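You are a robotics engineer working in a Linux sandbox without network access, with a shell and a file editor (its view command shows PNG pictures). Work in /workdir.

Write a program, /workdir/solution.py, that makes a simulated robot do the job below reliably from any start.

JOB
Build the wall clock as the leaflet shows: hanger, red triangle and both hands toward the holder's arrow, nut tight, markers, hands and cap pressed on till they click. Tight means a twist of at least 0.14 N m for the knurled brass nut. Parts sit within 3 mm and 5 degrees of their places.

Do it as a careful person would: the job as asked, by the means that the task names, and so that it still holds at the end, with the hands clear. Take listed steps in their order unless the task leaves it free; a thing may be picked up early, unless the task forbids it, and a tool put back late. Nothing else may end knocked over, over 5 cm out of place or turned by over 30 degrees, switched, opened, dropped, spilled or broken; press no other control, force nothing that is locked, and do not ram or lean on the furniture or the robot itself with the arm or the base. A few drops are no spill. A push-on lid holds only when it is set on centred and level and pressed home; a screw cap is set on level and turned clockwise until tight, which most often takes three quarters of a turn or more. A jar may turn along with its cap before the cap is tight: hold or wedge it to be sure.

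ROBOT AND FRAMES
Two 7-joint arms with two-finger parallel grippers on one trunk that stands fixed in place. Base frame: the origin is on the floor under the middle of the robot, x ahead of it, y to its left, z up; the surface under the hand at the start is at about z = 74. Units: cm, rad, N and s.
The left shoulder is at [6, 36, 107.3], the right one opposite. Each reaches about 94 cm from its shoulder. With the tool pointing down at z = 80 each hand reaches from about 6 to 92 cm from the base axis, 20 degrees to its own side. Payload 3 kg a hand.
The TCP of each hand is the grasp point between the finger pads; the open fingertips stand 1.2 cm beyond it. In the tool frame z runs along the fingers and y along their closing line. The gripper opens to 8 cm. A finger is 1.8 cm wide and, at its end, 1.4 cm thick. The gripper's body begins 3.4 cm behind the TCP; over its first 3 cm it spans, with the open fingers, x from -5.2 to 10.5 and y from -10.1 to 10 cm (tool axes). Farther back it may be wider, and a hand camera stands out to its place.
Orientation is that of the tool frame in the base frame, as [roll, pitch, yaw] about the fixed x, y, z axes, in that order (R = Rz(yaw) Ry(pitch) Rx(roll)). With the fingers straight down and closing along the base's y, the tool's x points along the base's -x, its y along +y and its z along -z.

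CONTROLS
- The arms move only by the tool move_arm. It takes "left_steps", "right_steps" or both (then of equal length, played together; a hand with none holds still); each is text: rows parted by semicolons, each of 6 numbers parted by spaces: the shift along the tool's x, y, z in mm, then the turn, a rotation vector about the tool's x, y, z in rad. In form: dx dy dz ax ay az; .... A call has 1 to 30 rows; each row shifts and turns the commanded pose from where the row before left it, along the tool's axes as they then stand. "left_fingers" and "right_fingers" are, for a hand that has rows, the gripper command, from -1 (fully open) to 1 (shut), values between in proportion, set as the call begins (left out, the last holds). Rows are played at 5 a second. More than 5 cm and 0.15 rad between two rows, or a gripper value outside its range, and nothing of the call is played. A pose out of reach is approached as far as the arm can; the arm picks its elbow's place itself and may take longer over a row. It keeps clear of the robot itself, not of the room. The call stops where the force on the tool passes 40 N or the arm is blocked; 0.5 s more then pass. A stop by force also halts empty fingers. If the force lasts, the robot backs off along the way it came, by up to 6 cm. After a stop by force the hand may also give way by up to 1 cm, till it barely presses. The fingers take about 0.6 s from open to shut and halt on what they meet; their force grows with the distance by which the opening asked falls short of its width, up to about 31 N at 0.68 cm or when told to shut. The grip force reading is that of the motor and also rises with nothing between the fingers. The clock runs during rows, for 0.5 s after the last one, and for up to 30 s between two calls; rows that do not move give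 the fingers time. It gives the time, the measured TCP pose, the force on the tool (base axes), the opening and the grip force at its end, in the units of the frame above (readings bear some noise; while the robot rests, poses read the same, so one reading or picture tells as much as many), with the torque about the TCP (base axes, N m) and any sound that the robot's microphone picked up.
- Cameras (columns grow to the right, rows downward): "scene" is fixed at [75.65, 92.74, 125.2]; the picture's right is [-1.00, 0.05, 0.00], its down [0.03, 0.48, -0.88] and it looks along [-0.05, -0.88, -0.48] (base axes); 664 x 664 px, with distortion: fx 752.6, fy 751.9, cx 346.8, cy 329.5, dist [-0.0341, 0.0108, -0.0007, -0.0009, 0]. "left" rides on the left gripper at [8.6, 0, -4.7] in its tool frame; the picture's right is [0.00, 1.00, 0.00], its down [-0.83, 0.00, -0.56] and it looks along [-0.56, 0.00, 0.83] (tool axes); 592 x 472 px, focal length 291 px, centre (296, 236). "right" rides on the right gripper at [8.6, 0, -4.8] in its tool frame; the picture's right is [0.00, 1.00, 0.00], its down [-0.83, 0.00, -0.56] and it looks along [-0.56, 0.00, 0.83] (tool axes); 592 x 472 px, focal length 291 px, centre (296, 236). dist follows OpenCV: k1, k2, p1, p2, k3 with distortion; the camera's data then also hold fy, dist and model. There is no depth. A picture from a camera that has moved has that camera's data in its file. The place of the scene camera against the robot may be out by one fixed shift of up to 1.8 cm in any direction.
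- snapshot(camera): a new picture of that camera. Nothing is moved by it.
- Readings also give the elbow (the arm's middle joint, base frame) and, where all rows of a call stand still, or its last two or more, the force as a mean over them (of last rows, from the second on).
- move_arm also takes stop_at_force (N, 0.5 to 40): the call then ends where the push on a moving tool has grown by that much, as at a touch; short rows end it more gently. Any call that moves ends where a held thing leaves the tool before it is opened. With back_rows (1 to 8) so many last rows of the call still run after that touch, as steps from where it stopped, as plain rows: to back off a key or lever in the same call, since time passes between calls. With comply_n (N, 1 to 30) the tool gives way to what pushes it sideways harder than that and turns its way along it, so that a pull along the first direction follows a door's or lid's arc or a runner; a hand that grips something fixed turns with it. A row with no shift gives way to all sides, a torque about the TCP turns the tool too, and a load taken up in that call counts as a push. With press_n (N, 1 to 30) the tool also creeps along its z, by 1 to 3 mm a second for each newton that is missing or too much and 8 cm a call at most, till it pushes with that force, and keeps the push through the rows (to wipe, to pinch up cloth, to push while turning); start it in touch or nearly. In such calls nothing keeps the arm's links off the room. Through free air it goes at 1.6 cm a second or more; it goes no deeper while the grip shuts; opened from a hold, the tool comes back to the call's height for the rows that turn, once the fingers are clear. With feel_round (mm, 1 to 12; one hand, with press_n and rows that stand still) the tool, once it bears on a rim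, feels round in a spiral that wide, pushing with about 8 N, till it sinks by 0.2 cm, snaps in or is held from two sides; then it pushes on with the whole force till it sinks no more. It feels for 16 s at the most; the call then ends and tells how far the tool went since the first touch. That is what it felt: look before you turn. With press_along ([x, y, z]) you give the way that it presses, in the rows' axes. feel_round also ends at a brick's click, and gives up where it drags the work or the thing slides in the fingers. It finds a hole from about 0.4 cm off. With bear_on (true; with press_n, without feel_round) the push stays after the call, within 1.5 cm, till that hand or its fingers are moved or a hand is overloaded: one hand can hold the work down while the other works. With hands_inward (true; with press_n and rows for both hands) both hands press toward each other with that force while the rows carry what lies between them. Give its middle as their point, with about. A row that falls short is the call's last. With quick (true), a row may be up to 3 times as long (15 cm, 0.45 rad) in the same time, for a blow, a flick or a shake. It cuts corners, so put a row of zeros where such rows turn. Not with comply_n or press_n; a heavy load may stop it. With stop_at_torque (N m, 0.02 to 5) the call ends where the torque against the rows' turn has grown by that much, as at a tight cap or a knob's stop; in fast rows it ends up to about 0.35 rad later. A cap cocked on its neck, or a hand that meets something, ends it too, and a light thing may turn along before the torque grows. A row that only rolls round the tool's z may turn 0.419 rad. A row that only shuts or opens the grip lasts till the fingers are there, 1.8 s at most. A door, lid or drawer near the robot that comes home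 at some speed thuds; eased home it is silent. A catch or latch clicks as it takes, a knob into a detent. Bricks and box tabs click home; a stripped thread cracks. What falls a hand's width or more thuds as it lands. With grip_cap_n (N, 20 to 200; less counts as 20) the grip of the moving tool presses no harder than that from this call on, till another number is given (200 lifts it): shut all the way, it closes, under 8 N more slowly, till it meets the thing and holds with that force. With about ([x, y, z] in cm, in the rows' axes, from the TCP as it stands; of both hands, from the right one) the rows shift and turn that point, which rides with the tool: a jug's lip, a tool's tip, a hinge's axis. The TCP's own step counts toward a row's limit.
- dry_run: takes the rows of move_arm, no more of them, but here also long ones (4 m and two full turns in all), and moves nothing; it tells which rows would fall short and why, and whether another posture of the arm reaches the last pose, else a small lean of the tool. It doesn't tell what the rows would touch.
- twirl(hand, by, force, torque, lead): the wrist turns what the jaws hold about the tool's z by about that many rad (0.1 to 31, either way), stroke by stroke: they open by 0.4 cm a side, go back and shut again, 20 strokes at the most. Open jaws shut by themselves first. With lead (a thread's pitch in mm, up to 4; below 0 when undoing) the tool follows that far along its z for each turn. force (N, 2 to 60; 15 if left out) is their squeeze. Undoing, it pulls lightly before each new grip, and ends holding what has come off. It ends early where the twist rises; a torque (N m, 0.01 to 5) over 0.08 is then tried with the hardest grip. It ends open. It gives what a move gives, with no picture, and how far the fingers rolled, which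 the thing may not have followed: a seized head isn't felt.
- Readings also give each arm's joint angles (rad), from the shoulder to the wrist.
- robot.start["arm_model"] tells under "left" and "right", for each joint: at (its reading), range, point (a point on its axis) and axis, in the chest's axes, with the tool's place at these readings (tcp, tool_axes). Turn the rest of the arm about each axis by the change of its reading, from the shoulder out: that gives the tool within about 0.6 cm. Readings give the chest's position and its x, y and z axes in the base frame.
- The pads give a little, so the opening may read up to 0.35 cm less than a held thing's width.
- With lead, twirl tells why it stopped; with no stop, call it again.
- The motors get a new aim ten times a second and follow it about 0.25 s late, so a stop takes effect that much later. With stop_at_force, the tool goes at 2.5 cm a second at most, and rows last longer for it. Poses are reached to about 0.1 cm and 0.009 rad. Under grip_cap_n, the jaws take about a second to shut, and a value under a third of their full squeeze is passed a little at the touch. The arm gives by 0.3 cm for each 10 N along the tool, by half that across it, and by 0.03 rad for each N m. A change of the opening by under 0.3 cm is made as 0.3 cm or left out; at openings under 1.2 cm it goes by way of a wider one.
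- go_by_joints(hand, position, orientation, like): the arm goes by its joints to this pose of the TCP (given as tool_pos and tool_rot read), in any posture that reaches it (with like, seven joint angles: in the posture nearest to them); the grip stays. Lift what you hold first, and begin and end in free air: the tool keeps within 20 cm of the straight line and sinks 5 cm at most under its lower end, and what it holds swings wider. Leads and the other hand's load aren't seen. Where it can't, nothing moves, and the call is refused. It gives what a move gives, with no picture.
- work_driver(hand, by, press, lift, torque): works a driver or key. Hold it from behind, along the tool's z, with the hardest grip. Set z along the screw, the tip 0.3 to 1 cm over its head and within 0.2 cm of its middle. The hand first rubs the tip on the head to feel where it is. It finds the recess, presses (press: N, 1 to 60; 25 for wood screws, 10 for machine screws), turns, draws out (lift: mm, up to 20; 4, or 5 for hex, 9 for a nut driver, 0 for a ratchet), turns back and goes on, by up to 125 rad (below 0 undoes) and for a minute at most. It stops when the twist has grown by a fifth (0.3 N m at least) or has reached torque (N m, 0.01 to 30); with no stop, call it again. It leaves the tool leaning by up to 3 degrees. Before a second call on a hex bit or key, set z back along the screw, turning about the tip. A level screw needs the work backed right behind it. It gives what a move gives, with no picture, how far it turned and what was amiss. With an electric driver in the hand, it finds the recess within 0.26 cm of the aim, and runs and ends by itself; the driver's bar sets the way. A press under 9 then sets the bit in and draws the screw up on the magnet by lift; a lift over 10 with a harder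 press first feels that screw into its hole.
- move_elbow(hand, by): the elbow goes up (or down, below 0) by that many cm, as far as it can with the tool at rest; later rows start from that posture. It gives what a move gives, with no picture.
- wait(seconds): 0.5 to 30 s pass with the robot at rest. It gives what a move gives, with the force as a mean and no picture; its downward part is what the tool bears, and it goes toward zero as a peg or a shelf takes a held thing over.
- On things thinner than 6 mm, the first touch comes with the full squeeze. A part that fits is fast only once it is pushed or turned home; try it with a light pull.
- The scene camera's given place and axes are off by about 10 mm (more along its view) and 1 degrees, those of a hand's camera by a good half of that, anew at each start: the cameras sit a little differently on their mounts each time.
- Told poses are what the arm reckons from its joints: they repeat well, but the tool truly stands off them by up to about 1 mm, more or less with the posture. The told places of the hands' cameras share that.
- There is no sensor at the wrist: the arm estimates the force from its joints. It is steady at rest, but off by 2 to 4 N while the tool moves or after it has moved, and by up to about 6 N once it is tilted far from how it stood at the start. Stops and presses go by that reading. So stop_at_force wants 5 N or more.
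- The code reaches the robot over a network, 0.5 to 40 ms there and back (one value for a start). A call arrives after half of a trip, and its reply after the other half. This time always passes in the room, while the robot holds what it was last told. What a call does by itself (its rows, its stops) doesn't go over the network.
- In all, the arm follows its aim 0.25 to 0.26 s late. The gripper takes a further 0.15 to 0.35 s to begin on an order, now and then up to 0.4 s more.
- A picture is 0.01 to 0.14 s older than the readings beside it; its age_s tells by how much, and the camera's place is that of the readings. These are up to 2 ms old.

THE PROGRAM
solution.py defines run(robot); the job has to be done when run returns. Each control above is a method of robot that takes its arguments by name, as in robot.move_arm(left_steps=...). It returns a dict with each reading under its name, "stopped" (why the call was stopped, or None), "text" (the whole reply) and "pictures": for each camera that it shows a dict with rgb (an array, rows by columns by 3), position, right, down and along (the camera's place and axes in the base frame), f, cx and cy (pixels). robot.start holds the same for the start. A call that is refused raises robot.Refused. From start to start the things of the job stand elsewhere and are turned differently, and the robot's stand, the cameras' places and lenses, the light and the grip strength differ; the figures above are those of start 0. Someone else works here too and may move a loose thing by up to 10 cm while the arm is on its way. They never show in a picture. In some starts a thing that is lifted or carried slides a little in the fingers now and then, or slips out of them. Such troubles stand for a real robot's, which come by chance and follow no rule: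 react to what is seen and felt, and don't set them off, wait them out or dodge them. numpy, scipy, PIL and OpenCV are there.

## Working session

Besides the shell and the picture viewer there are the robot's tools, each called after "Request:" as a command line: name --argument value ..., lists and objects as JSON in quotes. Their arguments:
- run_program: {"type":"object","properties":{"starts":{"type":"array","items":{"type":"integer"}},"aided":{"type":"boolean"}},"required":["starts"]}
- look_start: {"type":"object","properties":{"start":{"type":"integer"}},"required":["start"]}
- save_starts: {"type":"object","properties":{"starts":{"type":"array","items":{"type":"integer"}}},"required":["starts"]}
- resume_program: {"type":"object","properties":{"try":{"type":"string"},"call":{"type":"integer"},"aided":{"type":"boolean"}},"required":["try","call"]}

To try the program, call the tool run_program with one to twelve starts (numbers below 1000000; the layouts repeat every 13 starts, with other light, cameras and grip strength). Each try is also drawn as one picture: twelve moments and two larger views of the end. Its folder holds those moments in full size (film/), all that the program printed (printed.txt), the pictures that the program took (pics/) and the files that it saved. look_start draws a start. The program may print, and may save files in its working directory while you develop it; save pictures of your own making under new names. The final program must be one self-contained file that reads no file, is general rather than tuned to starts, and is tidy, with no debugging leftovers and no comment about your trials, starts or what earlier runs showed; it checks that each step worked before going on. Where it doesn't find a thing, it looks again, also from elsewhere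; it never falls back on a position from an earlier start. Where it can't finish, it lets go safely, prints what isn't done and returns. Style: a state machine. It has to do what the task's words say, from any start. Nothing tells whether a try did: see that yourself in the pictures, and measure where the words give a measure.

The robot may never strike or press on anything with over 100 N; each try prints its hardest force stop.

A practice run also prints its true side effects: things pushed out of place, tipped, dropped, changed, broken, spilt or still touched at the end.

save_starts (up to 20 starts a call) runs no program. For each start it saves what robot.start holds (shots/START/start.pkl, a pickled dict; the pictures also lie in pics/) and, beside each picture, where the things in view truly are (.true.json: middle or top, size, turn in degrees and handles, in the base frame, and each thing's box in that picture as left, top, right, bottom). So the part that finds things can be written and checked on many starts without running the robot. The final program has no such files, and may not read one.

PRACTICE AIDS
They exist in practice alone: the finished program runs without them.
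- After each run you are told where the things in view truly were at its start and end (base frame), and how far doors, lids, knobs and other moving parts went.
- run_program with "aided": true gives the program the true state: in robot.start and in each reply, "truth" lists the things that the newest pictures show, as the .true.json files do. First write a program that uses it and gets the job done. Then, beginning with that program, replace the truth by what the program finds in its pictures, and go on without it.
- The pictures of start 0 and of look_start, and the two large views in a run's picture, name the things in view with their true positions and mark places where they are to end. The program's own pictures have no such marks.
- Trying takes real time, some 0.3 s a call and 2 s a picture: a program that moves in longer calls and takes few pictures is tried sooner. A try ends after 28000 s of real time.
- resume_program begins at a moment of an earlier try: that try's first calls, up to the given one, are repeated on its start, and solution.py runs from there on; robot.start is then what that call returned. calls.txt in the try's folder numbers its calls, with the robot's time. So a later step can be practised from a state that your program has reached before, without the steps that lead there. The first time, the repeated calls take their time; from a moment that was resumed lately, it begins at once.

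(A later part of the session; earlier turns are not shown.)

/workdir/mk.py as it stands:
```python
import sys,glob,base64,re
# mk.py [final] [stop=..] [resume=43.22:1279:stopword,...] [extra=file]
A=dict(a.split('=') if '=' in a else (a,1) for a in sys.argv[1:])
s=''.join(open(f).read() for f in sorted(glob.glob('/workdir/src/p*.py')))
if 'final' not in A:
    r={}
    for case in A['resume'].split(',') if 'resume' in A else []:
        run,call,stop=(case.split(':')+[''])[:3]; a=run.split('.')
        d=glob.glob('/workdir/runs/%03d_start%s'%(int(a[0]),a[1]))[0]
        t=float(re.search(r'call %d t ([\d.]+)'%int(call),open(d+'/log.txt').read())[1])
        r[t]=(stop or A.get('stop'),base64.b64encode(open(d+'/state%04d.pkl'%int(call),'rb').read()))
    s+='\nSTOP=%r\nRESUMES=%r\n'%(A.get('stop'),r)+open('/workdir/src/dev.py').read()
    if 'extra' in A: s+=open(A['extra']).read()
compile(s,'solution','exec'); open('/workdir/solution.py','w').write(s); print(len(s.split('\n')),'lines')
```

```bash
cd /workdir && cat src/p7_plan.py
```

```text
# ------------------------------------------------------------------------ what is on the table

def prism(pose, size, top, bottom=0.0, rounding=0.0):
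    """An upright solid: x, y, yaw, half length, half width, corner radius, bottom and top."""
    return [pose[0], pose[1], pose[5], size[0] / 2, size[1] / 2, rounding, pose[2] + bottom, pose[2] + top]


def pillar(place, radius, top, bottom=0.0):
    return prism(level(place), (2 * radius, 2 * radius), top, bottom, radius)


def part_solids(part, pose):
    solids = [pillar(pose, part.radius, SHAFT_TIP if part.body else part.height)]
    if part.blade:
        solids.append(prism(level(on(pose, (part.blade / 2, 0, 0)), pose[5]), (part.blade, 1.0), 0.25))
    if part.body:
        solids.append(prism(pose, (2 * part.body, 2 * part.body), MOVEMENT_TOP))
    return solids


class Room:
    """Solids that stand on the table."""

    def __init__(self, solids):
        self.solids = np.array([prism(np.zeros(6), (999, 999), 0, -9), *solids])
        self.bottoms, self.tops = self.solids[:, 6], self.solids[:, 7]

    def aside(self, points):
        """How far each point lies from each solid, as seen from above."""
        x, y, yaw, length, width, rounding = self.solids.T[:6]
        dx, dy = points[:, :1] - x, points[:, 1:2] - y
        along = np.abs(dx * np.cos(yaw) + dy * np.sin(yaw)) - length + rounding
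        across = np.abs(dy * np.cos(yaw) - dx * np.sin(yaw)) - width + rounding
        return beyond(along, across) - rounding

    def clearance(self, balls):
        z = balls[:, 2:3]
        return (beyond(self.aside(balls), np.maximum(self.bottoms - z, z - self.tops)) - balls[:, 3:]).min()

    def dip(self, balls):
        """How far some balls that reach into the ground must rise to be clear of it."""
        lift = 0.0
        for _ in range(4):
            clearance = self.clearance(balls + [0, 0, lift, 0])
            if clearance >= 0 or lift > 1.4:
                break
            lift += 0.01 - clearance
        return lift

    def headroom(self, balls, margin):
        """How far some balls must rise to pass over everything near them."""
        near = self.aside(balls) < balls[:, 3:] + margin
        return (np.where(near, self.tops, 0).max(1) + margin + balls[:, 3] - balls[:, 2]).max()

    def tallest(self, place, reach):
        return self.tops[self.aside(np.array([place]))[0] < reach].max()

    def floors(self, place, reach):
        """The heights of the broad surfaces within reach of a place."""
        aside = self.aside(np.array([place]))[0]
        buried = max(self.tops[(aside < -reach) & (self.bottoms < 1)])
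        broad = (aside < reach) & (self.solids[:, 3:5].min(1) > 2) & (self.tops >= buried)
        return np.unique(self.tops[broad].round(1))

    def hover(self, part, pose):
        """How far a part lies over the nearest floor, or under it; a pin may be in a hole."""
        lows = [on(pose, part.hull)[:, 2].min(), *([pose[2]] if tilt_of(pose) < 0.2 else [])]
        return min((low - floor for low in lows for floor in self.floors(pose, part.extent)), key=abs)

    def bodies(self, floor):
        """The corners of the solids that rise above a floor."""
        ring = circle(1.0)[:, :2]
        for x, y, yaw, length, width, rounding, bottom, top in self.solids[self.tops > floor + 0.3]:
            outline = np.sign(ring.round(6)) * [length - rounding, width - rounding] + (rounding + 0.1) * ring
            corners = np.c_[outline, np.zeros(len(ring))]
            yield np.vstack([on(level((x, y, z), yaw), corners) for z in (max(bottom, floor), top)])


def beyond(a, b):
    """The signed distance from a corner, given those from its two sides."""
    return np.hypot(np.maximum(a, 0), np.maximum(b, 0)) + np.minimum(np.maximum(a, b), 0)


class Bench:
    """The poses of the things as they were last seen."""

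    def __init__(self):
        self.holder = self.stand = self.dial = None
        self.movement = None              # once it is in its pocket
        self.dial_on = False
        self.trays = {}
        self.stock = {}                   # by kind, the parts that wait to be picked
        self.fitted = []                  # (part, hole) of what is on the dial

    @property
    def filled(self):
        return [hole for _, hole in self.fitted if hole is not None]

    def seat(self, part, hole=None):
        """Where a part is to end."""
        if self.dial_on:
            place = on(self.dial, np.zeros(3) if hole is None else HOLES[hole]) + (part.seat - DIAL_SEAT) * UP
            return level(place, self.holder[5] + wrap(self.dial[5] - self.holder[5]) / 2)
        foot = on(self.holder, POCKET) if self.movement is None else self.movement[:3]
        return level(foot + (part.seat - POCKET_FLOOR) * UP, self.holder[5])

    def dial_turn(self):
        """The turn that the dial still needs.  The nut will take up the pocket's play clockwise."""
        return wrap(self.holder[5] - 0.6 * POCKET_PLAY - self.dial[5])

    def room(self, without=None):
        pocket = level(on(self.holder, POCKET), self.holder[5])
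        solids = [prism(self.holder, HOLDER_SIZE, 0, -HOLDER_TOP), prism(moved(pocket, up=-POCKET_FLOOR), CLAMPS, 0.25),
                  *(pillar(place - POCKET_FLOOR * UP, 0.5, 0.5) for place in on(self.holder, SCREWS)),
                  prism(pocket, (POCKET_WIDTH,) * 2, POCKET_WALL - POCKET_FLOOR),
                  *(pillar(place, 0.65, POST_TOP - POCKET_FLOOR) for place in on(self.holder, POSTS))]
        if self.dial is not None:
            solids += [pillar(self.dial, DIAL_RADIUS, 0, -DIAL_THICK),
                       pillar(self.stand, STAND_RADIUS, -DIAL_THICK, -DIAL_STAND)]
        for tray, pose in self.trays.items():
            solids += [prism(pose, tray.size, 0, -tray.top)]
            solids += [prism(level(on(pose, bar), pose[5]), BAR, 0, -bar[2]) for bar in tray.bars]
        parts = [(part, pose) for part, poses in self.stock.items() for pose in poses if pose is not without]
        parts += [(part, self.seat(part, hole)) for part, hole in self.fitted]
        parts += [] if self.movement is None else [(MOVEMENT, self.movement)]
        return Room(solids + [solid for part, pose in parts for solid in part_solids(part, pose)])

    def sight(self, view):
        """Measures the topmost of holder, movement and dial, and returns whether it is seen in place."""
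        if self.dial_on:
            name, shape, z, spread = "dial", dial_shape(self.filled), DIAL_SEAT, (0.3, 0.3, 0.1, 0.003, 0.003, 0.05)
        elif self.movement is not None:
            name, shape, z, spread = "movement", IN_POCKET, POCKET_FLOOR, (0.3, 0.3, 0.01, 0, 0, 0.05)
        else:
            name, shape, z, spread = "holder", HOLDER, HOLDER_TOP, (0.1, 0.1, 0.05, 0, 0, 0)
        before = getattr(self, name)
        pose, support = fit([view], shape, level((*before[:2], z), before[5]), spread, ROUGH)
        seen = support > (0.45 if gap(pose, before) < 0.2 else 0.7)
        if seen:
            setattr(self, name, pose)
        return seen

    def dial_height(self, view):
        spread = (0.2, 0.2, 0.5, 0.003, 0.003, 0.03)
        return fit([view], dial_shape(self.filled), self.dial, spread, (12,) + ROUGH)[0][2]

    def take_stock(self, view, tray):
        """Notes where a tray and its parts are, and returns whether it is seen."""
        found = find_stock(view, tray, view.middle(tray.top), 30)
        if found is not None:
            self.trays[tray] = found[0]
            self.stock.update(found[1])
        return found is not None

    def strays(self, views, part, place, radius, fine=False):
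        """How a part may lie loose near a place: (pose, score) for each ground and tilt, the likeliest first."""
        room, found = self.room(), []
        lookalikes = [on(self.dial, HOLES[k] + circle(1.25 if k in GOLD_HOLES else 0.7)) for k in range(12)]
        if part.colour in ("white", "steel"):
            tab = np.array([(x, y, 0.25 - POCKET_FLOOR) for x, y in rectangle(2.7, 2.7)])
            lookalikes += [on(self.holder, screw + tab) for screw in SCREWS]
        extent = 2.0 if part.pointer and not fine else None
        for floor in room.floors(place, radius):
            poses = resting_poses(part, np.r_[place[:2], floor], fine)
            ledge = part.flat and any(floor + 0.3 < top < floor + 1.6 for top in room.floors(place, radius))
            for over in (0, 1.3) if ledge else (0,):      # it may lie behind a low edge, or lean on it
                blind = [view.without([*room.bodies(floor + over), *lookalikes]) for view in views]
                found += [(pose, score) for pose, score in rank(blind, part, poses, radius, extent)
                          if score > 0.1 and floor in room.floors(pose, part.extent)]
        kinds = {}
        for pose, score in sorted(found, key=lambda stray: -stray[1]):
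            kinds.setdefault((round(pose[2], 1), round(tilt_of(pose), 1)), (pose, score))
        return list(kinds.values())

    def suspects(self, view, part, spot):
        """The places round a spot where a part seems to lie, the likeliest first."""
        tiles = [spot + (x, y, 0) for x, y in product((-9, -3, 3, 9), repeat=2)]
        found = [stray for tile in tiles for stray in self.strays([view], part, tile, 3.3)[:1]]
        places = [pose for pose, score in sorted(found, key=lambda stray: -stray[1]) if score > 0.2]
        return [place for k, place in enumerate(places) if all(gap(place, other) > 1.5 for other in places[:k])]


# ----------------------------------------------------------------------------------- planning

SPINS = np.arange(-12, 12) * np.pi / 12
PART_LEAN = 0.35                          # shows the held part and its seat well
SEAT_LEANS = (-0.25, 1.25)
TABLE_LEANS = np.linspace(-0.55, 0.84, 9)
SPARE_PLACES = [np.array([x, y, 0.0]) for x in range(63, 85, 3) for y in range(-42, 49, 3)]
SEATED_LINES = np.radians([62, 69])       # of the cradle at the holder: in reach, clear of its posts


@dataclass
class Grasp:
    hold: Hold
    pose: np.ndarray                      # the part's
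    hand: np.ndarray
    way: np.ndarray                       # from there to where the hand comes from and leaves
    opening: float
    grazing: bool                         # the fingertips go down to the ground


def pinches(part, pose):
    """Ways to take a part between the pads: cost, the hand's pose, and the width there."""
    if tilt_of(pose) > 0.25 and not part.blade:
        pose = np.r_[pose[:5], bearing(pose[3:5]) - np.pi / 2]
    axes, upright = thing_axes(pose), tilt_of(pose) < 0.25 or part.body
    waist = part.height / 2 + (part.height / 2 - 0.45 * min(part.bite, part.height)) * np.sign(axes[2, 2] + 0.5)
    for spin in SPINS if abs(axes[2, 2]) > 0.9 else np.arange(-36, 36) * np.pi / 36:
        for lean in PART_LEAN + np.arange(-45, 45) * 0.07:
            own = axes @ hand_axes(spin, lean)
            over_blade = part.blade and abs(np.sin(spin)) > 0.2
            if own[2, 2] > -0.35 or abs(own[2, 1]) > 0.45 or over_blade and abs(lean) > 1.0:
                continue
            if upright and abs(lean) < 0.65 or over_blade or part.body:
                place = on(pose, (part.height - part.bite + tip_depth(lean)) * UP)
            else:
                place = on(pose, waist * UP) - 0.55 * own[:, 2]
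            if (on(pose, (part.blade, 0, 0)) - place) @ own[:, 2] < -2.9:      # it would meet the gripper's body
                continue
            cost = abs(lean - PART_LEAN * (not part.body)) + 2 * abs(own[2, 1])
            cost += 0.1 * abs(abs(spin) - np.pi / 4) * bool(part.pointer)
            yield cost, np.r_[place, attitude(own)], 2 * part.radius
    if abs(axes[2, 2]) < 0.3:             # on its side it can also be taken end to end, or by its blade
        spots = [(4, (0, 0, (part.height - part.pin) / 2), part.height + part.pin)]
        spots += [(6, (share * part.blade, 0, 0.1), 0.1) for share in (0.45, 0.75) if part.pointer]
        for (cost, spot, width), side, lean, aside in product(spots, (-1, 1), TABLE_LEANS, (0, -0.45, 0.45)):
            hand = hand_pose(on(pose, spot), bearing(axes[:, 2]) + side * np.pi / 2, lean, (aside, 0, 0.55))
            yield cost + abs(lean) + abs(aside), hand, width


def grasps(room, arms, part, pose, enough=np.inf):
    """The pinches that an arm reaches and that touch nothing else, the best first."""
    found, most_lift = [], max(0.55, part.bite - part.height + 0.3) + 0.8 * part.flat * np.sin(tilt_of(pose))
    for cost, hand, width in pinches(part, pose):
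        own = hand_axes(*hand[3:])
        for extra, slack, way in ((0, 1.3, 2 * UP), (0.2, 0.6, 2 * UP), (0.5, 0.6, -4 * own[:, 2])):
            balls = hand_balls(hand, width + slack)
            lift = room.dip(balls[FINGERTIPS])
            grazing = bool(room.clearance(balls[FINGERTIPS] - [0, 0, 0.1, 0]) < 0)
            passing = np.vstack([balls + np.r_[shift + lift * UP, 0] for shift in (0, way / 2, way, way + 3 * UP)]
                                + [hand_balls(moved(hand, up=lift + 0.05), width)[FINGERTIPS]])
            if lift < most_lift and room.clearance(passing) >= 0:
                if grazing and part.flat:         # it takes the pads' very ends, or their corners, right at its middle
                    cost = 6 * min(abs(hand[4]), 0.1 + abs(abs(hand[4]) - 0.6))
                cost += 3 * max(0, 0.25 - room.clearance(passing + [0, 0, 0.25, 0]))
                for arm in arms:
                    wound = arm.wound(moved(hand, up=lift))
                    if arm.reaches(wound) and arm.reaches(moved(wound, way, up=3)):
                        grasp = Grasp(Hold(arm, part, width, wound, pose), pose, wound, way, width + slack, grazing)
                        twist = arm.sign * (wound[3] - arm.outward(wound)) - np.pi / 2 * bool(part.body)
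                        found.append((cost + extra + lift + 0.03 * abs(twist) + 0.1 * arms.index(arm), grasp))
                break
        if len(found) >= enough:
            break
    return [grasp for _, grasp in sorted(found, key=lambda choice: choice[0])]


def placements(room, hold, seats):
    """The holes, and poses of the hand, that would set a held part on."""
    arm, part = hold.arm, hold.part
    hidden = part.pointer and abs(hold.spin) > 1.15       # its blade, by the fingers
    if SEAT_LEANS[0] < hold.lean < SEAT_LEANS[1] and abs(hold.axes[1, 2]) < 0.3 and not hidden:
        for turn, (hole, seat) in product(sorted(SPINS, key=abs)[:1 if part.blade else None], seats.items()):
            hand = hold.hand_for(moved(seat, up=part.sink[1]), arm.outward(seat) + turn)
            if arm.reaches(hand) and room.clearance(hand_balls(hand, hold.width + 0.9)) >= 0:
                yield hole, hand


def repeats(hand, tried):
    """How often a pose of the hand was tried before."""
    return sum(gap(hand, other) < 1 and abs(wrap(hand[3] - other[3])) < 0.6 for other in tried)


def choose_grasp(room, arms, part, pose, seats, tried):
    """A grasp that leads to a seat or, failing that, one with which the part can be laid down better, if any."""
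    choices = sorted(grasps(room, arms, part, pose), key=lambda grasp: repeats(grasp.hand, tried))
    direct = ((grasp, hand) for grasp in choices for _, hand in islice(placements(room, grasp.hold, seats), 1))
    for grasp, hand in islice(direct, 12):
        if grasp.hold.arm.could_go(moved(grasp.hand, up=8), grasp.hand, moved(hand, up=4), hand):
            return grasp
    for grasp in choices[:24]:
        if grasp.hold.arm.could_go(moved(grasp.hand, up=8), grasp.hand):
            return grasp
    return None


def passable(room, arm, stations):
    """Whether a hand with shut fingers has room, and its arm the reach, for some poses."""
    return all(arm.reaches(at) and room.clearance(hand_balls(at, 0)) >= 0 for at in stations) \
        and arm.could_go(moved(stations[0], up=4), stations[0], stations[-1])


def choose_drag(room, arms, part, pose):
    """For a part that can't be pinched: an arm, its pose with a fingertip on the part, and a shift into the open."""
    hull = on(pose, part.hull)
    body = hull[part.hull[:, 0] < part.radius + 0.1]
    top = body[body[:, 2] > body[:, 2].max() - 0.1].mean(0)
    under = (room.aside(np.array([top]))[0] < 0) & (room.tops < top[2])       # it may lean on a low edge
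    floor = max(hull[:, 2].min(), room.tops[under].max())
    walls, options = room.tops > floor + 0.15, []
    for length, way in product((2.0, 4.0, 7.0), SPINS[::2]):
        shift = length * heading(way)
        spaces = np.array([room.aside(hull + share * shift)[:, walls].min(0) for share in np.linspace(0, 1, 9)])
        ground = room.tops[(room.aside(np.array([top + shift]))[0] < -1) & ~walls].max()
        if np.all(spaces > np.minimum(spaces[0], 0) - 0.05) and ground > floor - 0.15:
            pinchable = bool(grasps(room, arms, part, moved(pose, shift), 1))
            options.append((min(room.aside(body + shift)[:, walls].min(), 3) - 0.1 * length + 5 * pinchable, shift))
    for _, shift in sorted(options, key=lambda option: -option[0]):
        touches = top + 0.4 * UP, top + 0.4 * UP + 0.6 * part.radius * heading(bearing(shift))
        for touch, lean, turn, arm in product(touches, (0, 0.3, 0.55, 0.8), sorted(SPINS[::2], key=abs), arms):
            hand = arm.wound(hand_pose(touch, arm.outward(top) + turn, lean, (-0.5 * bool(lean), 0, 0.8)))
            stations = [moved(hand, share * shift, up) for share in (0, 0.5, 1) for up in (0.05, 1.5, 4)]
            if passable(room, arm, stations):
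                return arm, hand, shift
    raise Trouble(f"the {part.name} can't be reached")


def choose_shove(room, arms, part, pose):
    """For a clock hand on edge, given room: an arm, its pose beside the hub, and the shift that tips it upright."""
    axis, hull = thing_axes(pose)[:, 2], on(pose, part.hull)
    shift, walls = -2.4 * heading(bearing(axis)), room.tops > hull[:, 2].min() + 0.3
    free = all(np.all(room.aside(hull + share * shift)[:, walls] > 0) for share in (0.3, 0.6, 0.9))
    if part.pointer and abs(axis[2]) < 0.5 and free:
        start = on(pose, part.height * UP) - 0.5 * shift + (0.3 + tip_depth(0)) * UP
        for arm, turn in product(arms, (0, np.pi)):
            hand = arm.wound(hand_pose(start, bearing(axis) + turn))
            stations = [moved(hand, share * shift, up) for share in (0, 0.5, 1) for up in (0, 1.5, 4)]
            if passable(room, arm, stations):
                return arm, hand, shift
    return None


def resting_place(room, hold, attempt):
    """The hand's pose that lays a held part on free table: as upright as it will stay, and easy to take again."""
    arm, part, now, options = hold.arm, hold.part, hold.arm.pose, []
    steady = part.rests[1] if part.pin else 0.0           # set on its pin, a marker would topple and roll
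    crowding = [(room.tallest(place, part.extent + 4 - part.body), room.tallest(place, 12)) for place in SPARE_PLACES]
    free = [(place, far) for place, (near, far) in zip(SPARE_PLACES, crowding) if near < 0.1]
    leans = [*TABLE_LEANS, *np.clip([hold.lean - steady, hold.lean + steady], *TABLE_LEANS[[0, -1]])]
    for lean, roll in product(leans, (0, -0.35, 0.35)):
        axes = hand_axes(0, lean, roll) @ hold.axes
        tilt, low = np.arccos(np.clip(axes[2, 2], -1, 1)), (part.hull @ axes[2]).min()
        for (place, crowd), azimuth in product(free, now[3] + SPINS[::3]):
            top = azimuth + bearing(axes[:, 2])
            astray = abs(wrap(top - arm.outward(place) - arm.sign * (1.6, 0.5, 3.3)[attempt % 3]))
            cost = 3 * abs(tilt - steady) + abs(roll) + 0.05 * abs(azimuth - now[3]) + 0.5 * np.sin(tilt) * astray
            cost += 0.05 * crowd + 0.01 * gap(place, now) + 0.05 * max(0, gap(place, arm.shoulder) - 64)
            options.append((cost, place - low * UP, azimuth, lean, roll, top if tilt > 0.6 else None))
    for _, place, azimuth, lean, roll, top in sorted(options, key=lambda option: option[0]):
        if top is not None and room.tallest(place + 8 * heading(top), 6) > 0.1:  # the next grasp's camera goes there
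            continue
        hand = arm.wound(hand_pose(place, azimuth, lean, hold.place, roll))
        balls = hand_balls(hand, hold.width + 1.3)
        lift = room.dip(balls[FINGERTIPS])
        if lift < 0.35 and room.clearance(balls + [0, 0, lift, 0]) >= 0 and arm.reaches(hand) \
                and arm.could_go(moved(hand, up=4), hand):
            return moved(hand, up=lift)
    raise Trouble(f"there is no place to lay the {part.name} down")


def low_route(room, hold, goal):
    """A way that carries a held part low, so that it would not fall far."""
    way = hold.arm.route(hold.arm.pose, goal, 1.8)
    heights = []
    for hand in way:
        pose, extent = hold.pose_at(hand), hold.part.extent + 0.5
        low = on(pose, hold.part.hull)[:, 2].min()
        balls = np.vstack([hand_balls(hand, hold.width), [*pose[:2], low + extent, extent]])
        heights.append(hand[2] + max(room.headroom(balls, 1.0), 3.0 - low))
    way[:, 2] = maximum_filter1d(heights, 3)
    way[-1, 2] = max(way[-1, 2], goal[2])
    return [*way, goal]


def dial_grasp(arms, dial, turn):
    """How far to push the dial toward the right hand first, and the cradle that takes it there."""
    toward = -heading(arms[1].outward(dial))
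    lines = np.arange(0.5, bearing(-toward) + 0.6, 0.02)
    for push in np.r_[0, np.arange(0.6, 6.7, 0.2)]:
        for lean in (Cradle.LEAN, 0.62, 0.7, 0.76, 0.82, 0.87):
            cradles = [Cradle(arms, dial[:3] + push * toward, line, lean) for line in lines]
            cradles = [cradle for cradle in cradles
                       if all(arm.stretch(cradle.pose(arm, up=up)) <= FULL_STRETCH for arm in arms for up in (0, 3))]
            if cradles:
                return push * toward, min(cradles, key=lambda cradle: abs(cradle.line + turn - SEATED_LINES.mean()))
    raise Trouble("the dial is out of reach")
```

```bash
cd /workdir && python mk.py final && awk 'length>120' solution.py | wc -l && (python -m pyflakes solution.py 2>&1 | head -5); grep -nE "open\(['\"]|pickle|truth|import time" solution.py; cp solution.py final_085.py; rm -rf src_bak_085; cp -r src src_bak_085; md5sum solution.py; ls runs/081_start2001; head -c 1500 runs/081_start2001/calls.txt
```

```text
2352 lines
0
python3.13: No module named pyflakes
f1914549450a19f17b944d8593081987  solution.py
calls.txt
film
film.png
pics
printed.txt
solution.py
1 1.6 s go_by_joints
2 3.0 s move_arm
3 7.8 s go_by_joints
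4 9.3 s move_arm
5 9.3 s snapshot
6 11.8 s go_by_joints
7 13.9 s move_arm
8 13.9 s snapshot
9 17.2 s move_arm
10 17.2 s snapshot
11 20.2 s move_arm
12 20.2 s snapshot
13 22.7 s move_arm
14 22.7 s snapshot
15 26.4 s move_arm
16 26.4 s snapshot
17 29.9 s move_arm
18 29.9 s snapshot
19 32.9 s move_arm
20 32.9 s snapshot
21 36.4 s move_arm
22 36.4 s snapshot
23 40.5 s move_arm
24 40.5 s snapshot
25 43.0 s move_arm
26 43.0 s snapshot
27 47.3 s move_arm
28 53.8 s move_arm
29 54.5 s move_arm
30 54.5 s snapshot
31 57.0 s go_by_joints
32 59.1 s move_arm
33 59.1 s snapshot
34 62.2 s move_arm
35 62.2 s snapshot
36 65.2 s move_arm
37 65.2 s snapshot
38 68.1 s move_arm
39 68.1 s snapshot
40 72.0 s move_arm
41 72.0 s snapshot
42 75.7 s move_arm
43 75.8 s snapshot
44 79.5 s move_arm
45 79.5 s snapshot
46 83.0 s move_arm
47 83.0 s snapshot
48 86.1 s move_arm
49 86.1 s snapshot
50 92.2 s move_arm
51 92.2 s snapshot
52 95.0 s go_by_joints
53 96.5 s move_arm
54 103.2 s move_arm
55 103.2 s snapshot
56 104.3 s go_by_joints
57 105.8 s move_arm
58 105.8 s snapshot
59 108.5 s go_by_joints
60 110.2 s move_arm
61 110.2 s snapshot
62 113.5 s move_arm
63 113.5 s snapshot
64 116.8 s dry_run
65 119.7 s move_arm
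66 119.7 s snapshot
67 121.2 s move_arm
68 121.2 s snapshot
69 122.9 s move_arm
70 125.5 s move_arm
71 126.8 s move_arm
72 126.8 s dry_run
73 131.1 s move_arm
74 131.1 s snapshot
75 132.7 s move_arm
76 132.7 s snapshot
77 134.1 s move_arm
7
```

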